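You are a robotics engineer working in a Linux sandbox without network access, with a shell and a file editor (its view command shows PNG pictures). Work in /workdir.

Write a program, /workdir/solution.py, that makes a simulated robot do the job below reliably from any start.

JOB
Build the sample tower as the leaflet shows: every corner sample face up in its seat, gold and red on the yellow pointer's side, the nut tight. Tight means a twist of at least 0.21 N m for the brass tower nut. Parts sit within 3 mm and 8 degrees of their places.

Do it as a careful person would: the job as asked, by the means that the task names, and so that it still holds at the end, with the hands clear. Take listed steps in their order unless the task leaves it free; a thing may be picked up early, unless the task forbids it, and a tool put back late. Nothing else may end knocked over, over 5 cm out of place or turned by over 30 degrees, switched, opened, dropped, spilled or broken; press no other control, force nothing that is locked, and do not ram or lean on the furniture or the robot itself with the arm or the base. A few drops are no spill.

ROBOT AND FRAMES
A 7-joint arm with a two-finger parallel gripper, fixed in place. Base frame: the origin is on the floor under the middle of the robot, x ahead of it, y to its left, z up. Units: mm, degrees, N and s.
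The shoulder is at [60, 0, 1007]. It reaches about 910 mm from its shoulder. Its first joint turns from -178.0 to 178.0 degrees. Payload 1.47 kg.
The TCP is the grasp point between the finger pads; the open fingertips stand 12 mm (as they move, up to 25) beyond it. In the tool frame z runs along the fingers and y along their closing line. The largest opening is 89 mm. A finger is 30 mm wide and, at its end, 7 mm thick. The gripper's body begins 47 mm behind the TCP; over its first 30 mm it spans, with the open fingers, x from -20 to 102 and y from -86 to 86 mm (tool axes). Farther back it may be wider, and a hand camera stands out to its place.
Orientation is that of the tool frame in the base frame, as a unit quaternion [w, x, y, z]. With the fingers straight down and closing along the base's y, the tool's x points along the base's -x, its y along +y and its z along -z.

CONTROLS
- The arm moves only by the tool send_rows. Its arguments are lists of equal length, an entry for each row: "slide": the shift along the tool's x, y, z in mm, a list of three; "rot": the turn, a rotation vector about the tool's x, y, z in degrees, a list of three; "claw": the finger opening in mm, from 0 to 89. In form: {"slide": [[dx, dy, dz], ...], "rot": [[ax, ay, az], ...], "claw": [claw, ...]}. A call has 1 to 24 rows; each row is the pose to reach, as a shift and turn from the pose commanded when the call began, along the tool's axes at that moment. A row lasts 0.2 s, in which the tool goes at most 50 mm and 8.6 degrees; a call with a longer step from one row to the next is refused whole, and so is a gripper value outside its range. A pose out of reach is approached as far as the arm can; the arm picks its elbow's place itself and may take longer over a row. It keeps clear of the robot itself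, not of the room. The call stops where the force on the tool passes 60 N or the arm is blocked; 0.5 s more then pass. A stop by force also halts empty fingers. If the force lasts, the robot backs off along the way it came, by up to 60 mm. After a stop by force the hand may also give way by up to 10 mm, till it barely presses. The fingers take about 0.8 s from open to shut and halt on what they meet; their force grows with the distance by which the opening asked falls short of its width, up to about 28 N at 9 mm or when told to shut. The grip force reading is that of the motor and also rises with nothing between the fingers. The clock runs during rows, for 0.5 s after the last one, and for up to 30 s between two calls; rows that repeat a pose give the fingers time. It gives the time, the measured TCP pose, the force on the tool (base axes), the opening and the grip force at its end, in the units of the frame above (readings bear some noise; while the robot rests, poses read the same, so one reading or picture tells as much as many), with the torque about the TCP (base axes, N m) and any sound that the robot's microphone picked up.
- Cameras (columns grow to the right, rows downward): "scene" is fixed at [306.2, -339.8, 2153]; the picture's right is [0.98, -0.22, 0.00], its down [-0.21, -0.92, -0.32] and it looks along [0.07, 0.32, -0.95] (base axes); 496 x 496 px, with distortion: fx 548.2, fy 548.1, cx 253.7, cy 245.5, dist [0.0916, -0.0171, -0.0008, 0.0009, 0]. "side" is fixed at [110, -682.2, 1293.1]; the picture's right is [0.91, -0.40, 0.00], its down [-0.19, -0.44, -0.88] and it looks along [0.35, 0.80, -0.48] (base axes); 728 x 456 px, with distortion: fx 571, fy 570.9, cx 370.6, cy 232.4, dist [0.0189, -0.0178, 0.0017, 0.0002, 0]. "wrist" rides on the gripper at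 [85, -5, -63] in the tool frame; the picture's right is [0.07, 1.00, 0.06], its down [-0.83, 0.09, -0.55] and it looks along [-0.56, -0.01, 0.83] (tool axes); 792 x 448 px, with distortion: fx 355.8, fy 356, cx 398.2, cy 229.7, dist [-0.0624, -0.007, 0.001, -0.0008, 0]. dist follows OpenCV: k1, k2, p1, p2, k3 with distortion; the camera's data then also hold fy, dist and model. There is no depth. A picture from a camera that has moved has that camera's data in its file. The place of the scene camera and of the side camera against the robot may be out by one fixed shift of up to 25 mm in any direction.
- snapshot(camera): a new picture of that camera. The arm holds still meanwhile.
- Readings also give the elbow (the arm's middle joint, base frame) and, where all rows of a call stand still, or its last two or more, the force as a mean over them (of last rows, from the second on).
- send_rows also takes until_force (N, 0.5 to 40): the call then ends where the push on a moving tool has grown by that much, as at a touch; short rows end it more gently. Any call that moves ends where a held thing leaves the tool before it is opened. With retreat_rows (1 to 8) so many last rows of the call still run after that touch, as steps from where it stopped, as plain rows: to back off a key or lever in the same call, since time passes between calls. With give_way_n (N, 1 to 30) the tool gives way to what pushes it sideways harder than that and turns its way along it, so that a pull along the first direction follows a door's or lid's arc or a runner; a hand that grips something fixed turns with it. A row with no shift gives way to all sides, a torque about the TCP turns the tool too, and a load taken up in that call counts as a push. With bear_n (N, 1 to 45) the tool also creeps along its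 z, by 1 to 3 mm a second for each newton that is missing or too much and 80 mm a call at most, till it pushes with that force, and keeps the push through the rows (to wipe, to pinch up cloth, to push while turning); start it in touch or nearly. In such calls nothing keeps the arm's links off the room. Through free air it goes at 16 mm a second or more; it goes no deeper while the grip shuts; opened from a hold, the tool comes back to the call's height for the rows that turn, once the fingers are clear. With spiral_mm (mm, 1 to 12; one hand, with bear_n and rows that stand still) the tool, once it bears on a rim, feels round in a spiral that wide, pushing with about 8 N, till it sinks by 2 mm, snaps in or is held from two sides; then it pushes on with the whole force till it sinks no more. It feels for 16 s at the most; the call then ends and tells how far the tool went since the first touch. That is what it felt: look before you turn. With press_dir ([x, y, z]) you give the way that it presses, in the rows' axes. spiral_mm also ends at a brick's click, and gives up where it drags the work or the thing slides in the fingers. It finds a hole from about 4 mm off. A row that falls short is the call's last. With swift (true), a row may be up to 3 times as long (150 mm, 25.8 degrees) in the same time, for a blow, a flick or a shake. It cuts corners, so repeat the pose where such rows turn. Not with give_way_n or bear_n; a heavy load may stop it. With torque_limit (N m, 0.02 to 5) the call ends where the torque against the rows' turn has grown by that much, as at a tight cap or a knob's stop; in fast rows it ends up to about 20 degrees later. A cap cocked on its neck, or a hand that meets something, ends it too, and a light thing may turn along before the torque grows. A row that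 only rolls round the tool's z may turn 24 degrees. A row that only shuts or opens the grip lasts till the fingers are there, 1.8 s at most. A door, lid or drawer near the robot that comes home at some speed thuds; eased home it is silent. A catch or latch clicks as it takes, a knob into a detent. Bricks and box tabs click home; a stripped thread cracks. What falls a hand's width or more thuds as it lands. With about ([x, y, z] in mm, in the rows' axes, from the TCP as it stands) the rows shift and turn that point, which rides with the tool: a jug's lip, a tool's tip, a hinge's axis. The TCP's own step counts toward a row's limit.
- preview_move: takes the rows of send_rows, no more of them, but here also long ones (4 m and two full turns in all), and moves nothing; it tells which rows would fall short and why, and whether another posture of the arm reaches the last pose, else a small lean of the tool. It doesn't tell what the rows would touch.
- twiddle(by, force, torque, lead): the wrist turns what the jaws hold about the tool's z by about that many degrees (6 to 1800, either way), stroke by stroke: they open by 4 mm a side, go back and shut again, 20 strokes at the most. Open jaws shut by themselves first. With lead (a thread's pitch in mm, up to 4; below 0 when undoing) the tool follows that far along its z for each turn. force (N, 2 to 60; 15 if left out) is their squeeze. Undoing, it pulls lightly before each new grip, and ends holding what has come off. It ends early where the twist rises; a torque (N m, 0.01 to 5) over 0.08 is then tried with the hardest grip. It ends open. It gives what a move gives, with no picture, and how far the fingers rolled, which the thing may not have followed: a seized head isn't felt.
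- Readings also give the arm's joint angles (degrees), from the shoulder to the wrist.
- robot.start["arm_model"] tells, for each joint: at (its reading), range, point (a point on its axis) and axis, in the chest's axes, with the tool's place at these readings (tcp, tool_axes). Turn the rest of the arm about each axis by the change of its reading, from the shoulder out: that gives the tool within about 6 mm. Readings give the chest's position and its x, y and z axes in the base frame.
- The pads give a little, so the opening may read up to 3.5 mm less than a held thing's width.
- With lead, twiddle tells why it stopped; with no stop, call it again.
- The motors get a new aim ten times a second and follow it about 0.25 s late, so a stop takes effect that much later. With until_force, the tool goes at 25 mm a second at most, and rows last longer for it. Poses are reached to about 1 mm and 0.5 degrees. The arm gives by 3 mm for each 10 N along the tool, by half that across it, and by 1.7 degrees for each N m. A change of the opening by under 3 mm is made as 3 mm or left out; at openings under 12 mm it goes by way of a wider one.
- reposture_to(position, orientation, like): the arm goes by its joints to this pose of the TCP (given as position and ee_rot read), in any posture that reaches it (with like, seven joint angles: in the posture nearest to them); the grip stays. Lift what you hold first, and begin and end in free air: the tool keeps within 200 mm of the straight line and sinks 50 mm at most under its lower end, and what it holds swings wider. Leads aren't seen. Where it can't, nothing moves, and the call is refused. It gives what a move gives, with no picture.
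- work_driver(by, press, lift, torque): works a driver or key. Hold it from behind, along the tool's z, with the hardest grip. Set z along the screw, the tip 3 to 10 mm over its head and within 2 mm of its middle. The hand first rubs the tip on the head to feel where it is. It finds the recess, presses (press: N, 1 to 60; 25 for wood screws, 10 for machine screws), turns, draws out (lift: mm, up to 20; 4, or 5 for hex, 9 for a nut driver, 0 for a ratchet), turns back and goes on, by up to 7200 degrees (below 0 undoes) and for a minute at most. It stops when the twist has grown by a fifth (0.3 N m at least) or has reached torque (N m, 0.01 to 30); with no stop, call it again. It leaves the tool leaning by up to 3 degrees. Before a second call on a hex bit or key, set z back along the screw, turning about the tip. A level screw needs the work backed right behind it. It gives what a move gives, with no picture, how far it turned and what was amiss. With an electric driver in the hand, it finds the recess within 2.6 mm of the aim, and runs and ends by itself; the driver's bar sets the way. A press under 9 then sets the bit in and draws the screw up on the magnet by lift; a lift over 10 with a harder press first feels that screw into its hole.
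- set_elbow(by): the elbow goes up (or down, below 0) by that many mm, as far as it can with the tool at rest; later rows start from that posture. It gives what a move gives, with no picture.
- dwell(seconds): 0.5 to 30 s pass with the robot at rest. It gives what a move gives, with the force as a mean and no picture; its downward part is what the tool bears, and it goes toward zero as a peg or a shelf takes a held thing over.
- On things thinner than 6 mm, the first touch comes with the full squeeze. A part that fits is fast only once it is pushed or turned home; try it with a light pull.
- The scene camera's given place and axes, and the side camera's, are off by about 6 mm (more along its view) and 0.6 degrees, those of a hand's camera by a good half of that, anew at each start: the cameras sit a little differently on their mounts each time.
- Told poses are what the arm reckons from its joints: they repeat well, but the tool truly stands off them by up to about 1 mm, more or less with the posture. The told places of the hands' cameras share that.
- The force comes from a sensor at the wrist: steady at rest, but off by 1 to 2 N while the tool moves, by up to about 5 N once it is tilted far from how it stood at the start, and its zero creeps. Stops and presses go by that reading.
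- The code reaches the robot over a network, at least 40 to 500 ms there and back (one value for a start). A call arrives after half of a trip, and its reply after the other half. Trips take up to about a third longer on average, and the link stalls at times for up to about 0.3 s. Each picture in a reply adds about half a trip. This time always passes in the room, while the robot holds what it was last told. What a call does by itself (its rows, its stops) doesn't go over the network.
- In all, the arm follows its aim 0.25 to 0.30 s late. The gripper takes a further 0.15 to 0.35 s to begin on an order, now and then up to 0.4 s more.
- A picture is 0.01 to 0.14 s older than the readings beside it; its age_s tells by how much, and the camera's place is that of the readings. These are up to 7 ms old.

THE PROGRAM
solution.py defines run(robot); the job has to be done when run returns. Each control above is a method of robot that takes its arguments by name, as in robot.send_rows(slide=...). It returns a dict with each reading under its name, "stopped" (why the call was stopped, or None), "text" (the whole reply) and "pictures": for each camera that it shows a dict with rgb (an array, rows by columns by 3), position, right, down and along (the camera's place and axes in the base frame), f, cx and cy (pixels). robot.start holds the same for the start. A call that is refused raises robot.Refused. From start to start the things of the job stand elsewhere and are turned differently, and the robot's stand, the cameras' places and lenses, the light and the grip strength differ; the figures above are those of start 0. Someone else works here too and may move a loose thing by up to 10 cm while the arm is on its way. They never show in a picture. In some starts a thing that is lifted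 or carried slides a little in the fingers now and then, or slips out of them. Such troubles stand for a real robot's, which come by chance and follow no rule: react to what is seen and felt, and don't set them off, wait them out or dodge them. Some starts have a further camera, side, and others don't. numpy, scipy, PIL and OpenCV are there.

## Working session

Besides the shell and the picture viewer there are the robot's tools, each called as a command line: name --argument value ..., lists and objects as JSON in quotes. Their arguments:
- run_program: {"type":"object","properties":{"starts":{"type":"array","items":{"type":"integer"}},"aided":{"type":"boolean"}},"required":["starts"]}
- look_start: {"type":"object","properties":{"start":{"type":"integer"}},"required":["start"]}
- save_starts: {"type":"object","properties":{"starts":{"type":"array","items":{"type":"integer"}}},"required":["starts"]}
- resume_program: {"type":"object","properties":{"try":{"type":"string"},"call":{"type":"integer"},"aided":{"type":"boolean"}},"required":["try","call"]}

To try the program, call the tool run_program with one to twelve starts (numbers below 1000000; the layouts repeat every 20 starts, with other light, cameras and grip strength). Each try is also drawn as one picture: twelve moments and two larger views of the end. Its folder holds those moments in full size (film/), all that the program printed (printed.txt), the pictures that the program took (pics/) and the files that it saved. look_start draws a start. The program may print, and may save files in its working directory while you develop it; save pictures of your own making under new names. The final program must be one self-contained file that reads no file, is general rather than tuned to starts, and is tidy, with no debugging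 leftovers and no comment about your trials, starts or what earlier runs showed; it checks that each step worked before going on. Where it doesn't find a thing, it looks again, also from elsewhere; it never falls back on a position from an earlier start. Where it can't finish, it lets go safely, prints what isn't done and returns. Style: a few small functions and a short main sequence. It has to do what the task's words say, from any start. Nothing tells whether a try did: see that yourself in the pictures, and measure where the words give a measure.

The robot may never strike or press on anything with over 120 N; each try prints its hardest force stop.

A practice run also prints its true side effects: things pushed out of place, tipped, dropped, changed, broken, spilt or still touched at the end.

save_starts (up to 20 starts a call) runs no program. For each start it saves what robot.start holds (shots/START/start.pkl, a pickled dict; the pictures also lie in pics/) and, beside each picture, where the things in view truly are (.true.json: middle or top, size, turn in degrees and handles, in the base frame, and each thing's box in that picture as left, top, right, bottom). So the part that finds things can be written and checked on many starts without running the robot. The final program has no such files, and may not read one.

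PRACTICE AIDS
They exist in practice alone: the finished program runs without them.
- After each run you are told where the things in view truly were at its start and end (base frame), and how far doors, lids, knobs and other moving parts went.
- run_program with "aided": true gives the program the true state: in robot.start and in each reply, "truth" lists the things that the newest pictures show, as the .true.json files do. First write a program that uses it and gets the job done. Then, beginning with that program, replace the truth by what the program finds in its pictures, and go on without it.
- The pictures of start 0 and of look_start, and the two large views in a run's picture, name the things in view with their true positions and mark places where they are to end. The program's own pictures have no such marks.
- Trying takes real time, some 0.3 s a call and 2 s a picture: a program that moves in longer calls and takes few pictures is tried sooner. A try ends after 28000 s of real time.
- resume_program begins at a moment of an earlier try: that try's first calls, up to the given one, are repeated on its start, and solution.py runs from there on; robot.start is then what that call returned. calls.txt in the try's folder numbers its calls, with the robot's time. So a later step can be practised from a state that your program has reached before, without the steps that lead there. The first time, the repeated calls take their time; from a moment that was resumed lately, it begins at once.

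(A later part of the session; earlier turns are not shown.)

run_program --starts '[1303,1304,1305,1308,1310,1312,1315,1317,1301,1309,1307,1319]'

```text
start 1303: the program ran to its end; ended at 1558 s after 615 calls; force stops 0; side effects: none; picture: runs/061_start1303/film.png
truly, at the start (base frame, mm): tower foot middle [522.0, 67.0, 838.0], turned 65.0 degrees; black sleeve middle [530.0, 496.0, 765.0], turned 94.0 degrees; large tier middle [707.0, 397.0, 765.0], turned -43.0 degrees; large gold corner sample middle [456.0, -112.0, 762.0], turned -54.0 degrees; large red corner sample middle [640.0, -169.0, 760.0], turned 28.0 degrees; large blue corner sample middle [526.0, -124.0, 762.0], turned -53.0 degrees; large white corner sample middle [348.0, -85.0, 762.0], turned 109.0 degrees; black sleeve middle [468.0, 431.0, 765.0], turned 177.0 degrees; medium tier middle [471.0, 270.0, 765.0], turned 169.0 degrees; medium gold corner sample middle [341.0, -229.0, 762.0], turned -40.0 degrees; medium red corner sample middle [470.0, -267.0, 762.0], turned 129.0 degrees; medium blue corner sample middle [428.0, -236.0, 762.0], turned -55.0 degrees; medium white corner sample middle [552.0, -306.0, 762.0], turned -131.0 degrees; black sleeve middle [434.0, 391.0, 765.0], turned -81.0 degrees; small tier middle [609.0, 252.0, 765.0], turned 78.0 degrees; small gold corner sample middle [259.0, -331.0, 758.0], turned 80.0 degrees
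truly, at the end (base frame, mm): tower foot middle [522.0, 67.0, 838.0], turned 65.0 degrees; black sleeve middle [510.0, 72.0, 773.0], turned 56.0 degrees; large tier middle [510.0, 73.0, 795.0], turned -24.0 degrees; large gold corner sample middle [532.0, 17.0, 798.0], turned 67.0 degrees; large red corner sample middle [567.0, 96.0, 798.0], turned 157.0 degrees; large blue corner sample middle [488.0, 131.0, 798.0], turned -114.0 degrees; large white corner sample middle [452.0, 51.0, 798.0], turned -24.0 degrees; black sleeve middle [510.0, 73.0, 863.0], turned 141.0 degrees; medium tier middle [510.0, 73.0, 840.0], turned 158.0 degrees; medium gold corner sample middle [529.0, 28.0, 842.0], turned 69.0 degrees; medium red corner sample middle [555.0, 92.0, 842.0], turned 158.0 degrees; medium blue corner sample middle [490.0, 118.0, 842.0], turned -112.0 degrees; medium white corner sample middle [464.0, 55.0, 842.0], turned -22.0 degrees; black sleeve middle [510.0, 74.0, 818.0], turned -121.0 degrees; small tier middle [510.0, 73.0, 885.0], turned -22.0 degrees; small gold corner sample middle [525.0, 37.0, 887.0], turned 69.0 degrees
! second look large blue sample @157
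! not in place @166
The tower is built and the nut is tight.
wall 1642 cpu 119

start 1304: the program ran to its end; ended at 1652 s after 622 calls; force stops 0; side effects: none; picture: runs/061_start1304/film.png
truly, at the start (base frame, mm): tower foot middle [563.0, 198.0, 841.0], turned -75.0 degrees; black sleeve middle [331.0, 649.0, 760.0], turned -179.0 degrees; large tier middle [498.0, 596.0, 768.0], turned -108.0 degrees; large gold corner sample middle [545.0, 19.0, 767.0], turned -57.0 degrees; large red corner sample middle [739.0, 38.0, 766.0], turned 10.0 degrees; large blue corner sample middle [445.0, 1.0, 767.0], turned 133.0 degrees; large white corner sample middle [634.0, 14.0, 767.0], turned -51.0 degrees; black sleeve middle [350.0, 532.0, 768.0], turned -65.0 degrees; medium tier middle [387.0, 328.0, 768.0], turned -26.0 degrees; medium gold corner sample middle [688.0, -108.0, 766.0], turned 161.0 degrees; medium red corner sample middle [455.0, -95.0, 766.0], turned -158.0 degrees; medium blue corner sample middle [547.0, -99.0, 766.0], turned -54.0 degrees; medium white corner sample middle [615.0, -71.0, 766.0], turned -7.0 degrees; black sleeve middle [500.0, 413.0, 768.0], turned 122.0 degrees; small tier middle [590.0, 395.0, 768.0], turned -160.0 degrees; small gold corner sample middle [478.0, -177.0, 766.0], turned -39.0 degrees
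truly, at the end (base frame, mm): tower foot middle [563.0, 198.0, 841.0], turned -75.0 degrees; black sleeve middle [576.0, 201.0, 865.0], turned -8.0 degrees; large tier middle [577.0, 202.0, 798.0], turned -165.0 degrees; large gold corner sample middle [525.0, 232.0, 801.0], turned -75.0 degrees; large red corner sample middle [546.0, 150.0, 801.0], turned 15.0 degrees; large blue corner sample middle [628.0, 172.0, 801.0], turned 105.0 degrees; large white corner sample middle [607.0, 253.0, 801.0], turned -165.0 degrees; black sleeve middle [576.0, 202.0, 776.0], turned -109.0 degrees; medium tier middle [576.0, 202.0, 843.0], turned -75.0 degrees; medium gold corner sample middle [535.0, 226.0, 845.0], turned -75.0 degrees; medium red corner sample middle [552.0, 160.0, 845.0], turned 16.0 degrees; medium blue corner sample middle [618.0, 179.0, 845.0], turned 106.0 degrees; medium white corner sample middle [601.0, 244.0, 845.0], turned -165.0 degrees; black sleeve middle [576.0, 201.0, 821.0], turned 104.0 degrees; small tier middle [576.0, 202.0, 887.0], turned -167.0 degrees; small gold corner sample middle [545.0, 222.0, 889.0], turned -75.0 degrees
! weak medium gold sample at [ 687.  -108.3  757.3] tilt 0.00 0.70 @334
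! not there medium gold sample [ 688.2 -107.7  766.4] @334
! regrasp sleeve 90.00 90.00 [354.9 402.1 769.6] [ 0.  0. 38.] @362
! regrasp small tier 0.00 0.00 [414.  354.1 757.7] [ 0.  0. 38.] @399
! 1268.30 small gold sample : the arm did not get where it should (stopped in row 9: the held thing  [547.  12. 862.] 0.00 @520
The tower is built and the nut is tight.
wall 1735 cpu 130

start 1305: the program ran to its end; ended at 1444 s after 610 calls; force stops 0; side effects: none; picture: runs/061_start1305/film.png
truly, at the start (base frame, mm): tower foot middle [582.0, 289.0, 838.0], turned -64.0 degrees; black sleeve middle [325.0, 696.0, 755.0], turned -38.0 degrees; large tier middle [583.0, 658.0, 763.0], turned 101.0 degrees; large gold corner sample middle [515.0, 98.0, 761.0], turned -37.0 degrees; large red corner sample middle [714.0, 102.0, 757.0], turned -73.0 degrees; large blue corner sample middle [556.0, 80.0, 761.0], turned 142.0 degrees; large white corner sample middle [435.0, 61.0, 761.0], turned -147.0 degrees; black sleeve middle [331.0, 610.0, 763.0], turned -135.0 degrees; medium tier middle [435.0, 443.0, 763.0], turned -65.0 degrees; medium gold corner sample middle [446.0, -62.0, 760.0], turned 131.0 degrees; medium red corner sample middle [605.0, 1.0, 760.0], turned -27.0 degrees; medium blue corner sample middle [520.0, -35.0, 760.0], turned 132.0 degrees; medium white corner sample middle [688.0, -14.0, 760.0], turned -63.0 degrees; black sleeve middle [380.0, 540.0, 763.0], turned 152.0 degrees; small tier middle [656.0, 492.0, 763.0], turned 16.0 degrees; small gold corner sample middle [542.0, -137.0, 760.0], turned -162.0 degrees
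truly, at the end (base frame, mm): tower foot middle [582.0, 289.0, 838.0], turned -64.0 degrees; black sleeve middle [594.0, 295.0, 862.0], turned -73.0 degrees; large tier middle [594.0, 295.0, 794.0], turned -155.0 degrees; large gold corner sample middle [536.0, 316.0, 797.0], turned -65.0 degrees; large red corner sample middle [573.0, 237.0, 797.0], turned 25.0 degrees; large blue corner sample middle [651.0, 273.0, 797.0], turned 114.0 degrees; large white corner sample middle [615.0, 352.0, 797.0], turned -155.0 degrees; black sleeve middle [594.0, 295.0, 817.0], turned -177.0 degrees; medium tier middle [594.0, 295.0, 840.0], turned -64.0 degrees; medium gold corner sample middle [548.0, 311.0, 842.0], turned -65.0 degrees; medium red corner sample middle [578.0, 248.0, 842.0], turned 26.0 degrees; medium blue corner sample middle [641.0, 278.0, 842.0], turned 116.0 degrees; medium white corner sample middle [610.0, 341.0, 842.0], turned -154.0 degrees; black sleeve middle [594.0, 295.0, 772.0], turned 73.0 degrees; small tier middle [594.0, 295.0, 885.0], turned -64.0 degrees; small gold corner sample middle [559.0, 308.0, 887.0], turned -64.0 degrees
! regrasp large tier 0.00 0.00 [870.1  41.8 742.3] [ 0.  0. 38.] @90
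! second look medium red sample @354
The tower is built and the nut is tight.
wall 1561 cpu 86

start 1308: the program ran to its end; ended at 1526 s after 672 calls; force stops 0; side effects: none; picture: runs/061_start1308/film.png
truly, at the start (base frame, mm): tower foot middle [588.0, 164.0, 833.0], turned -119.0 degrees; black sleeve middle [491.0, 570.0, 755.0], turned 87.0 degrees; large tier middle [691.0, 507.0, 755.0], turned 89.0 degrees; large gold corner sample middle [425.0, -7.0, 753.0], turned 126.0 degrees; large red corner sample middle [736.0, -19.0, 750.0], turned 11.0 degrees; large blue corner sample middle [616.0, -32.0, 753.0], turned 163.0 degrees; large white corner sample middle [538.0, -33.0, 753.0], turned -37.0 degrees; black sleeve middle [511.0, 449.0, 755.0], turned -64.0 degrees; medium tier middle [521.0, 353.0, 755.0], turned 0.0 degrees; medium gold corner sample middle [645.0, -206.0, 752.0], turned -138.0 degrees; medium red corner sample middle [487.0, -128.0, 752.0], turned 128.0 degrees; medium blue corner sample middle [582.0, -134.0, 752.0], turned -12.0 degrees; medium white corner sample middle [421.0, -131.0, 752.0], turned 96.0 degrees; black sleeve middle [510.0, 518.0, 755.0], turned -5.0 degrees; small tier middle [713.0, 341.0, 755.0], turned 95.0 degrees; small gold corner sample middle [382.0, -246.0, 752.0], turned 72.0 degrees
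truly, at the end (base frame, mm): tower foot middle [498.0, 186.0, 833.0], turned -120.0 degrees; black sleeve middle [510.0, 179.0, 764.0], turned 56.0 degrees; large tier middle [511.0, 179.0, 788.0], turned 60.0 degrees; large gold corner sample middle [495.0, 241.0, 791.0], turned -121.0 degrees; large red corner sample middle [449.0, 163.0, 791.0], turned -30.0 degrees; large blue corner sample middle [527.0, 117.0, 791.0], turned 59.0 degrees; large white corner sample middle [573.0, 195.0, 791.0], turned 150.0 degrees; black sleeve middle [511.0, 179.0, 811.0], turned -94.0 degrees; medium tier middle [511.0, 179.0, 835.0], turned -29.0 degrees; medium gold corner sample middle [498.0, 229.0, 837.0], turned -119.0 degrees; medium red corner sample middle [461.0, 165.0, 837.0], turned -29.0 degrees; medium blue corner sample middle [526.0, 129.0, 837.0], turned 61.0 degrees; medium white corner sample middle [561.0, 193.0, 837.0], turned 150.0 degrees; black sleeve middle [511.0, 179.0, 859.0], turned -50.0 degrees; small tier middle [511.0, 179.0, 882.0], turned 151.0 degrees; small gold corner sample middle [500.0, 217.0, 884.0], turned -119.0 degrees
! tower search [88.4 24.8  0.   0.   0.  -0.3] 0.93 @61
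! yield sleeve 97.24 [-0.9 -1.8] @238
! 1048.50 small red sample : the arm did not get where it should (stopped in row 9: the held thing  [502. -25. 878.] 16.80 @502
! 1097.20 small red sample : the arm did not get where it should (stopped in row 5: the held thing  [507.  -9. 906.] 0.00 @530
The tower is built and the nut is tight.
wall 1600 cpu 95

start 1310: the program ran to its end; ended at 1319 s after 615 calls; force stops 0; side effects: none; picture: runs/061_start1310/film.png
truly, at the start (base frame, mm): tower foot middle [519.0, 73.0, 843.0], turned -114.0 degrees; black sleeve middle [448.0, 493.0, 766.0], turned -131.0 degrees; large tier middle [665.0, 379.0, 766.0], turned 85.0 degrees; large gold corner sample middle [437.0, -100.0, 763.0], turned -46.0 degrees; large red corner sample middle [350.0, -68.0, 763.0], turned 60.0 degrees; large blue corner sample middle [507.0, -114.0, 763.0], turned -39.0 degrees; large white corner sample middle [587.0, -112.0, 763.0], turned -35.0 degrees; black sleeve middle [457.0, 431.0, 766.0], turned -19.0 degrees; medium tier middle [436.0, 282.0, 766.0], turned 159.0 degrees; medium gold corner sample middle [566.0, -228.0, 762.0], turned 159.0 degrees; medium red corner sample middle [326.0, -172.0, 762.0], turned 147.0 degrees; medium blue corner sample middle [397.0, -219.0, 762.0], turned 104.0 degrees; medium white corner sample middle [486.0, -213.0, 762.0], turned 100.0 degrees; black sleeve middle [454.0, 380.0, 766.0], turned -100.0 degrees; small tier middle [588.0, 227.0, 766.0], turned 3.0 degrees; small gold corner sample middle [318.0, -319.0, 762.0], turned -2.0 degrees
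truly, at the end (base frame, mm): tower foot middle [519.0, 73.0, 843.0], turned -115.0 degrees; black sleeve middle [532.0, 66.0, 774.0], turned 175.0 degrees; large tier middle [532.0, 67.0, 798.0], turned 65.0 degrees; large gold corner sample middle [511.0, 126.0, 801.0], turned -115.0 degrees; large red corner sample middle [473.0, 45.0, 801.0], turned -25.0 degrees; large blue corner sample middle [555.0, 7.0, 801.0], turned 65.0 degrees; large white corner sample middle [593.0, 89.0, 801.0], turned 155.0 degrees; black sleeve middle [532.0, 67.0, 821.0], turned -59.0 degrees; medium tier middle [533.0, 67.0, 845.0], turned 155.0 degrees; medium gold corner sample middle [516.0, 115.0, 847.0], turned -115.0 degrees; medium red corner sample middle [485.0, 49.0, 847.0], turned -25.0 degrees; medium blue corner sample middle [550.0, 18.0, 847.0], turned 66.0 degrees; medium white corner sample middle [581.0, 84.0, 847.0], turned 154.0 degrees; black sleeve middle [533.0, 67.0, 868.0], turned -139.0 degrees; small tier middle [532.0, 67.0, 892.0], turned -25.0 degrees; small gold corner sample middle [518.0, 104.0, 894.0], turned -115.0 degrees
! yield sleeve 65.11 [0.8 1.7] @75
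The tower is built and the nut is tight.
wall 1469 cpu 84

start 1312: the program ran to its end; ended at 1426 s after 643 calls; force stops 0; side effects: none; picture: runs/061_start1312/film.png
truly, at the start (base frame, mm): tower foot middle [530.0, 19.0, 840.0], turned -74.0 degrees; black sleeve middle [382.0, 452.0, 761.0], turned 5.0 degrees; large tier middle [614.0, 373.0, 761.0], turned 75.0 degrees; large gold corner sample middle [453.0, -148.0, 759.0], turned 98.0 degrees; large red corner sample middle [556.0, -167.0, 759.0], turned -10.0 degrees; large blue corner sample middle [333.0, -117.0, 759.0], turned 104.0 degrees; large white corner sample middle [401.0, -130.0, 759.0], turned 109.0 degrees; black sleeve middle [402.0, 427.0, 761.0], turned 112.0 degrees; medium tier middle [412.0, 235.0, 761.0], turned 89.0 degrees; medium gold corner sample middle [466.0, -256.0, 758.0], turned -52.0 degrees; medium red corner sample middle [324.0, -186.0, 758.0], turned 61.0 degrees; medium blue corner sample middle [387.0, -252.0, 758.0], turned -66.0 degrees; medium white corner sample middle [525.0, -304.0, 758.0], turned -37.0 degrees; black sleeve middle [371.0, 388.0, 761.0], turned -105.0 degrees; small tier middle [603.0, 198.0, 761.0], turned 67.0 degrees; small gold corner sample middle [493.0, -384.0, 758.0], turned -67.0 degrees
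truly, at the end (base frame, mm): tower foot middle [530.0, 19.0, 840.0], turned -74.0 degrees; black sleeve middle [544.0, 22.0, 818.0], turned -52.0 degrees; large tier middle [544.0, 23.0, 794.0], turned 106.0 degrees; large gold corner sample middle [488.0, 54.0, 797.0], turned -75.0 degrees; large red corner sample middle [513.0, -34.0, 797.0], turned 16.0 degrees; large blue corner sample middle [600.0, -9.0, 797.0], turned 106.0 degrees; large white corner sample middle [576.0, 79.0, 797.0], turned -164.0 degrees; black sleeve middle [544.0, 22.0, 865.0], turned 73.0 degrees; medium tier middle [544.0, 23.0, 842.0], turned 15.0 degrees; medium gold corner sample middle [499.0, 48.0, 844.0], turned -75.0 degrees; medium red corner sample middle [518.0, -22.0, 844.0], turned 15.0 degrees; medium blue corner sample middle [589.0, -3.0, 844.0], turned 105.0 degrees; medium white corner sample middle [570.0, 68.0, 844.0], turned -166.0 degrees; black sleeve middle [545.0, 23.0, 770.0], turned -142.0 degrees; small tier middle [544.0, 23.0, 889.0], turned 15.0 degrees; small gold corner sample middle [510.0, 42.0, 891.0], turned -74.0 degrees
! 722.60 medium gold sample : the arm did not get where it should (stopped in row 6: the held thing  [ 487. -162.  901.] 24.00 @35
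! 1014.60 small red sample : the arm did not get where it should (stopped in row 12: the held thing [ 489. -222.  816.] 1.60 @509
The tower is built and the nut is tight.
wall 1590 cpu 99

start 1315: the program ran to its end; ended at 1376 s after 574 calls; force stops 0; side effects: none; picture: runs/061_start1315/film.png
truly, at the start (base frame, mm): tower foot middle [577.0, 267.0, 842.0], turned -92.0 degrees; black sleeve middle [280.0, 639.0, 766.0], turned 142.0 degrees; large tier middle [507.0, 645.0, 766.0], turned -163.0 degrees; large gold corner sample middle [532.0, 76.0, 763.0], turned -30.0 degrees; large red corner sample middle [711.0, 110.0, 762.0], turned -130.0 degrees; large blue corner sample middle [595.0, 97.0, 763.0], turned -15.0 degrees; large white corner sample middle [466.0, 59.0, 763.0], turned -30.0 degrees; black sleeve middle [289.0, 559.0, 766.0], turned 176.0 degrees; medium tier middle [387.0, 430.0, 766.0], turned -70.0 degrees; medium gold corner sample middle [697.0, -26.0, 763.0], turned -75.0 degrees; medium red corner sample middle [563.0, -34.0, 763.0], turned -30.0 degrees; medium blue corner sample middle [620.0, 3.0, 763.0], turned -5.0 degrees; medium white corner sample middle [496.0, -47.0, 763.0], turned -9.0 degrees; black sleeve middle [293.0, 495.0, 766.0], turned -160.0 degrees; small tier middle [581.0, 463.0, 766.0], turned 121.0 degrees; small gold corner sample middle [487.0, -181.0, 762.0], turned 84.0 degrees
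truly, at the end (base frame, mm): tower foot middle [577.0, 267.0, 842.0], turned -92.0 degrees; black sleeve middle [591.0, 266.0, 775.0], turned 66.0 degrees; large tier middle [591.0, 267.0, 798.0], turned 178.0 degrees; large gold corner sample middle [549.0, 312.0, 801.0], turned -92.0 degrees; large red corner sample middle [546.0, 224.0, 801.0], turned -2.0 degrees; large blue corner sample middle [634.0, 221.0, 801.0], turned 88.0 degrees; large white corner sample middle [637.0, 309.0, 801.0], turned 178.0 degrees; black sleeve middle [592.0, 267.0, 821.0], turned 123.0 degrees; medium tier middle [591.0, 267.0, 844.0], turned -92.0 degrees; medium gold corner sample middle [557.0, 303.0, 846.0], turned -92.0 degrees; medium red corner sample middle [555.0, 233.0, 846.0], turned -2.0 degrees; medium blue corner sample middle [625.0, 230.0, 846.0], turned 88.0 degrees; medium white corner sample middle [628.0, 301.0, 846.0], turned 177.0 degrees; black sleeve middle [592.0, 267.0, 867.0], turned 166.0 degrees; small tier middle [591.0, 266.0, 890.0], turned 88.0 degrees; small gold corner sample middle [565.0, 295.0, 892.0], turned -91.0 degrees
! not there sleeve [288.9 558.5 765.6] @205
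! regrasp small tier 0.00 0.00 [389.9 402.  754.4] [ 0.  0. 38.] @377
The tower is built and the nut is tight.
wall 1406 cpu 83

start 1317: the program ran to its end; ended at 1605 s after 656 calls; force stops 0; side effects: none; picture: runs/061_start1317/film.png
truly, at the start (base frame, mm): tower foot middle [578.0, 98.0, 844.0], turned -108.0 degrees; black sleeve middle [481.0, 572.0, 757.0], turned 63.0 degrees; large tier middle [689.0, 466.0, 766.0], turned 1.0 degrees; large gold corner sample middle [517.0, -87.0, 763.0], turned -59.0 degrees; large red corner sample middle [638.0, -111.0, 763.0], turned 119.0 degrees; large blue corner sample middle [432.0, -39.0, 763.0], turned 63.0 degrees; large white corner sample middle [598.0, -97.0, 763.0], turned -63.0 degrees; black sleeve middle [493.0, 464.0, 766.0], turned 35.0 degrees; medium tier middle [509.0, 295.0, 766.0], turned 83.0 degrees; medium gold corner sample middle [481.0, -222.0, 762.0], turned -61.0 degrees; medium red corner sample middle [633.0, -245.0, 762.0], turned -136.0 degrees; medium blue corner sample middle [554.0, -216.0, 762.0], turned -108.0 degrees; medium white corner sample middle [402.0, -178.0, 762.0], turned -35.0 degrees; black sleeve middle [474.0, 396.0, 766.0], turned -132.0 degrees; small tier middle [733.0, 248.0, 766.0], turned -63.0 degrees; small gold corner sample middle [606.0, -322.0, 762.0], turned 122.0 degrees
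truly, at the end (base frame, mm): tower foot middle [578.0, 98.0, 844.0], turned -108.0 degrees; black sleeve middle [591.0, 94.0, 869.0], turned 17.0 degrees; large tier middle [592.0, 94.0, 798.0], turned -19.0 degrees; large gold corner sample middle [564.0, 152.0, 801.0], turned -110.0 degrees; large red corner sample middle [534.0, 65.0, 801.0], turned -19.0 degrees; large blue corner sample middle [619.0, 36.0, 801.0], turned 71.0 degrees; large white corner sample middle [649.0, 121.0, 801.0], turned 161.0 degrees; black sleeve middle [592.0, 93.0, 822.0], turned 1.0 degrees; medium tier middle [592.0, 94.0, 846.0], turned 71.0 degrees; medium gold corner sample middle [570.0, 140.0, 848.0], turned -110.0 degrees; medium red corner sample middle [545.0, 71.0, 848.0], turned -19.0 degrees; medium blue corner sample middle [614.0, 48.0, 848.0], turned 71.0 degrees; medium white corner sample middle [638.0, 116.0, 848.0], turned 161.0 degrees; black sleeve middle [593.0, 93.0, 775.0], turned -151.0 degrees; small tier middle [591.0, 94.0, 893.0], turned -107.0 degrees; small gold corner sample middle [573.0, 130.0, 895.0], turned -108.0 degrees
! second look large gold sample @216
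! yield sleeve 20.00 [-0.2  0.9] @398
! 1200.40 header : the arm did not get where it should (stopped in row 1: the held thing  [551. 499. 825.] 0.00 @544
! regrasp header 90.00 90.00 [486.1 268.2 764.3] [ 0.  0. 38.] @561
! regrasp header 90.00 0.00 [ 558.1 -102.   753.6] [ 0.  0. 38.] @580
The tower is built and the nut is tight.
wall 1568 cpu 95

start 1301: the program ran to its end; ended at 1450 s after 665 calls; force stops 0; side effects: none; picture: runs/061_start1301/film.png
truly, at the start (base frame, mm): tower foot middle [418.0, 158.0, 838.0], turned -63.0 degrees; black sleeve middle [198.0, 588.0, 759.0], turned -118.0 degrees; large tier middle [434.0, 528.0, 759.0], turned 85.0 degrees; large gold corner sample middle [388.0, -37.0, 757.0], turned 152.0 degrees; large red corner sample middle [581.0, 34.0, 757.0], turned 1.0 degrees; large blue corner sample middle [487.0, 17.0, 757.0], turned -56.0 degrees; large white corner sample middle [303.0, -8.0, 757.0], turned 146.0 degrees; black sleeve middle [208.0, 524.0, 759.0], turned 36.0 degrees; medium tier middle [267.0, 357.0, 759.0], turned 98.0 degrees; medium gold corner sample middle [357.0, -131.0, 756.0], turned -39.0 degrees; medium red corner sample middle [557.0, -78.0, 756.0], turned 8.0 degrees; medium blue corner sample middle [501.0, -139.0, 756.0], turned -51.0 degrees; medium white corner sample middle [427.0, -123.0, 756.0], turned -39.0 degrees; black sleeve middle [205.0, 466.0, 759.0], turned 122.0 degrees; small tier middle [434.0, 353.0, 759.0], turned 155.0 degrees; small gold corner sample middle [451.0, -202.0, 756.0], turned -71.0 degrees
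truly, at the end (base frame, mm): tower foot middle [418.0, 158.0, 838.0], turned -63.0 degrees; black sleeve middle [430.0, 166.0, 769.0], turned -166.0 degrees; large tier middle [431.0, 165.0, 793.0], turned 27.0 degrees; large gold corner sample middle [370.0, 186.0, 796.0], turned -63.0 degrees; large red corner sample middle [411.0, 104.0, 796.0], turned 26.0 degrees; large blue corner sample middle [492.0, 145.0, 796.0], turned 118.0 degrees; large white corner sample middle [451.0, 226.0, 796.0], turned -154.0 degrees; black sleeve middle [430.0, 165.0, 864.0], turned -7.0 degrees; medium tier middle [431.0, 165.0, 840.0], turned 26.0 degrees; medium gold corner sample middle [381.0, 181.0, 843.0], turned -63.0 degrees; medium red corner sample middle [414.0, 117.0, 843.0], turned 27.0 degrees; medium blue corner sample middle [479.0, 149.0, 843.0], turned 117.0 degrees; medium white corner sample middle [448.0, 214.0, 843.0], turned -153.0 degrees; black sleeve middle [430.0, 165.0, 816.0], turned 76.0 degrees; small tier middle [431.0, 165.0, 888.0], turned 121.0 degrees; small gold corner sample middle [391.0, 174.0, 890.0], turned -59.0 degrees
Not done: tightening the nut
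wall 1591 cpu 91

start 1309: the program ran to its end; ended at 1852 s after 826 calls; force stops 0; side effects: none; picture: runs/061_start1309/film.png
truly, at the start (base frame, mm): tower foot middle [484.0, 231.0, 841.0], turned 8.0 degrees; black sleeve middle [199.0, 609.0, 767.0], turned 70.0 degrees; large tier middle [394.0, 589.0, 767.0], turned 102.0 degrees; large gold corner sample middle [512.0, 66.0, 763.0], turned -50.0 degrees; large red corner sample middle [581.0, 110.0, 763.0], turned -157.0 degrees; large blue corner sample middle [432.0, 52.0, 763.0], turned -40.0 degrees; large white corner sample middle [343.0, 12.0, 763.0], turned 134.0 degrees; black sleeve middle [184.0, 560.0, 767.0], turned 163.0 degrees; medium tier middle [220.0, 385.0, 767.0], turned -70.0 degrees; medium gold corner sample middle [364.0, -99.0, 763.0], turned 74.0 degrees; medium red corner sample middle [439.0, -105.0, 763.0], turned 110.0 degrees; medium blue corner sample middle [542.0, -90.0, 763.0], turned -54.0 degrees; medium white corner sample middle [608.0, -26.0, 763.0], turned -32.0 degrees; black sleeve middle [210.0, 486.0, 767.0], turned -123.0 degrees; small tier middle [459.0, 431.0, 767.0], turned 105.0 degrees; small gold corner sample middle [544.0, -164.0, 762.0], turned 32.0 degrees
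truly, at the end (base frame, mm): tower foot middle [484.0, 231.0, 841.0], turned 8.0 degrees; black sleeve middle [482.0, 246.0, 774.0], turned 17.0 degrees; large tier middle [482.0, 245.0, 797.0], turned 97.0 degrees; large gold corner sample middle [444.0, 196.0, 800.0], turned 8.0 degrees; large red corner sample middle [530.0, 208.0, 800.0], turned 97.0 degrees; large blue corner sample middle [520.0, 294.0, 800.0], turned -173.0 degrees; large white corner sample middle [433.0, 283.0, 800.0], turned -83.0 degrees; black sleeve middle [483.0, 245.0, 820.0], turned 111.0 degrees; medium tier middle [482.0, 245.0, 843.0], turned -83.0 degrees; medium gold corner sample middle [452.0, 205.0, 845.0], turned 7.0 degrees; medium red corner sample middle [521.0, 214.0, 845.0], turned 97.0 degrees; medium blue corner sample middle [513.0, 284.0, 845.0], turned -173.0 degrees; medium white corner sample middle [442.0, 276.0, 845.0], turned -83.0 degrees; black sleeve middle [482.0, 246.0, 866.0], turned -162.0 degrees; small tier middle [482.0, 245.0, 889.0], turned 97.0 degrees; small gold corner sample middle [459.0, 214.0, 891.0], turned 7.0 degrees
! 276.20 large blue sample : the large blue sample is no longer where it was [415.  69. 818.] 82.80 @137
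! not there large blue sample [432.5  52.3 763.8] @154
! overview for large blue sample @162
! weak small white sample at [ 480.3 -172.1  755.2] tilt 0.00 0.68 @478
! not there small white sample [ 480.5 -171.6  762.3] @478
! weak small white sample at [ 480.1 -171.9  755.1] tilt 0.00 0.70 @482
! overview for small white sample @482
! not there small white sample [243.8  11.2 774.2] @510
The tower is built and the nut is tight.
wall 1951 cpu 327

start 1307: the program ran to its end; ended at 1363 s after 595 calls; force stops 0; side effects: none; picture: runs/061_start1307/film.png
truly, at the start (base frame, mm): tower foot middle [385.0, 195.0, 835.0], turned -91.0 degrees; black sleeve middle [184.0, 596.0, 753.0], turned -171.0 degrees; large tier middle [403.0, 551.0, 762.0], turned 104.0 degrees; large gold corner sample middle [509.0, 52.0, 760.0], turned 133.0 degrees; large red corner sample middle [439.0, 39.0, 760.0], turned 142.0 degrees; large blue corner sample middle [314.0, 28.0, 760.0], turned 155.0 degrees; large white corner sample middle [377.0, 13.0, 760.0], turned 111.0 degrees; black sleeve middle [213.0, 512.0, 762.0], turned -157.0 degrees; medium tier middle [280.0, 344.0, 762.0], turned 108.0 degrees; medium gold corner sample middle [399.0, -85.0, 759.0], turned 128.0 degrees; medium red corner sample middle [355.0, -86.0, 759.0], turned -51.0 degrees; medium blue corner sample middle [477.0, -53.0, 759.0], turned -38.0 degrees; medium white corner sample middle [555.0, -42.0, 759.0], turned -46.0 degrees; black sleeve middle [211.0, 453.0, 762.0], turned 95.0 degrees; small tier middle [477.0, 401.0, 762.0], turned 107.0 degrees; small gold corner sample middle [292.0, -226.0, 750.0], turned 23.0 degrees
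truly, at the end (base frame, mm): tower foot middle [385.0, 195.0, 835.0], turned -92.0 degrees; black sleeve middle [400.0, 195.0, 815.0], turned 141.0 degrees; large tier middle [399.0, 194.0, 792.0], turned 178.0 degrees; large gold corner sample middle [359.0, 238.0, 795.0], turned -91.0 degrees; large red corner sample middle [356.0, 153.0, 795.0], turned -2.0 degrees; large blue corner sample middle [441.0, 150.0, 795.0], turned 89.0 degrees; large white corner sample middle [444.0, 235.0, 795.0], turned 178.0 degrees; black sleeve middle [399.0, 194.0, 859.0], turned 157.0 degrees; medium tier middle [399.0, 194.0, 837.0], turned 89.0 degrees; medium gold corner sample middle [365.0, 230.0, 839.0], turned -92.0 degrees; medium red corner sample middle [364.0, 161.0, 839.0], turned -1.0 degrees; medium blue corner sample middle [433.0, 159.0, 839.0], turned 89.0 degrees; medium white corner sample middle [434.0, 228.0, 839.0], turned 179.0 degrees; black sleeve middle [399.0, 194.0, 770.0], turned 64.0 degrees; small tier middle [399.0, 194.0, 881.0], turned 89.0 degrees; small gold corner sample middle [373.0, 221.0, 883.0], turned -91.0 degrees
The tower is built and the nut is tight.
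wall 1522 cpu 119

start 1319: the program ran to its end; ended at 1425 s after 591 calls; force stops 0; side effects: none; picture: runs/061_start1319/film.png
truly, at the start (base frame, mm): tower foot middle [549.0, 231.0, 828.0], turned -67.0 degrees; black sleeve middle [293.0, 659.0, 752.0], turned 167.0 degrees; large tier middle [533.0, 606.0, 752.0], turned -177.0 degrees; large gold corner sample middle [439.0, 30.0, 749.0], turned -40.0 degrees; large red corner sample middle [710.0, 72.0, 746.0], turned 17.0 degrees; large blue corner sample middle [579.0, 67.0, 749.0], turned 20.0 degrees; large white corner sample middle [493.0, 31.0, 749.0], turned 153.0 degrees; black sleeve middle [294.0, 478.0, 752.0], turned 25.0 degrees; medium tier middle [436.0, 418.0, 752.0], turned 7.0 degrees; medium gold corner sample middle [447.0, -84.0, 748.0], turned -69.0 degrees; medium red corner sample middle [661.0, -14.0, 748.0], turned 32.0 degrees; medium blue corner sample middle [504.0, -62.0, 748.0], turned 162.0 degrees; medium white corner sample middle [578.0, -70.0, 748.0], turned 148.0 degrees; black sleeve middle [302.0, 429.0, 752.0], turned 11.0 degrees; small tier middle [572.0, 431.0, 752.0], turned 95.0 degrees; small gold corner sample middle [607.0, -135.0, 748.0], turned 117.0 degrees
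truly, at the end (base frame, mm): tower foot middle [549.0, 231.0, 828.0], turned -67.0 degrees; black sleeve middle [562.0, 237.0, 760.0], turned 117.0 degrees; large tier middle [562.0, 236.0, 783.0], turned 113.0 degrees; large gold corner sample middle [504.0, 260.0, 786.0], turned -67.0 degrees; large red corner sample middle [538.0, 178.0, 786.0], turned 22.0 degrees; large blue corner sample middle [619.0, 212.0, 786.0], turned 114.0 degrees; large white corner sample middle [586.0, 294.0, 786.0], turned -157.0 degrees; black sleeve middle [562.0, 237.0, 853.0], turned -42.0 degrees; medium tier middle [562.0, 236.0, 830.0], turned 23.0 degrees; medium gold corner sample middle [514.0, 254.0, 832.0], turned -67.0 degrees; medium red corner sample middle [543.0, 190.0, 832.0], turned 23.0 degrees; medium blue corner sample middle [609.0, 218.0, 832.0], turned 113.0 degrees; medium white corner sample middle [581.0, 284.0, 832.0], turned -157.0 degrees; black sleeve middle [563.0, 235.0, 806.0], turned -26.0 degrees; small tier middle [562.0, 236.0, 876.0], turned 25.0 degrees; small gold corner sample middle [525.0, 250.0, 878.0], turned -66.0 degrees
! 634.90 medium blue sample : the medium blue sample is no longer where it was [522. -68. 805.] 70.00 @284
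! not there medium blue sample [504.5 -62.6 747.4] @300
The tower is built and the nut is tight.
wall 1520 cpu 89
```

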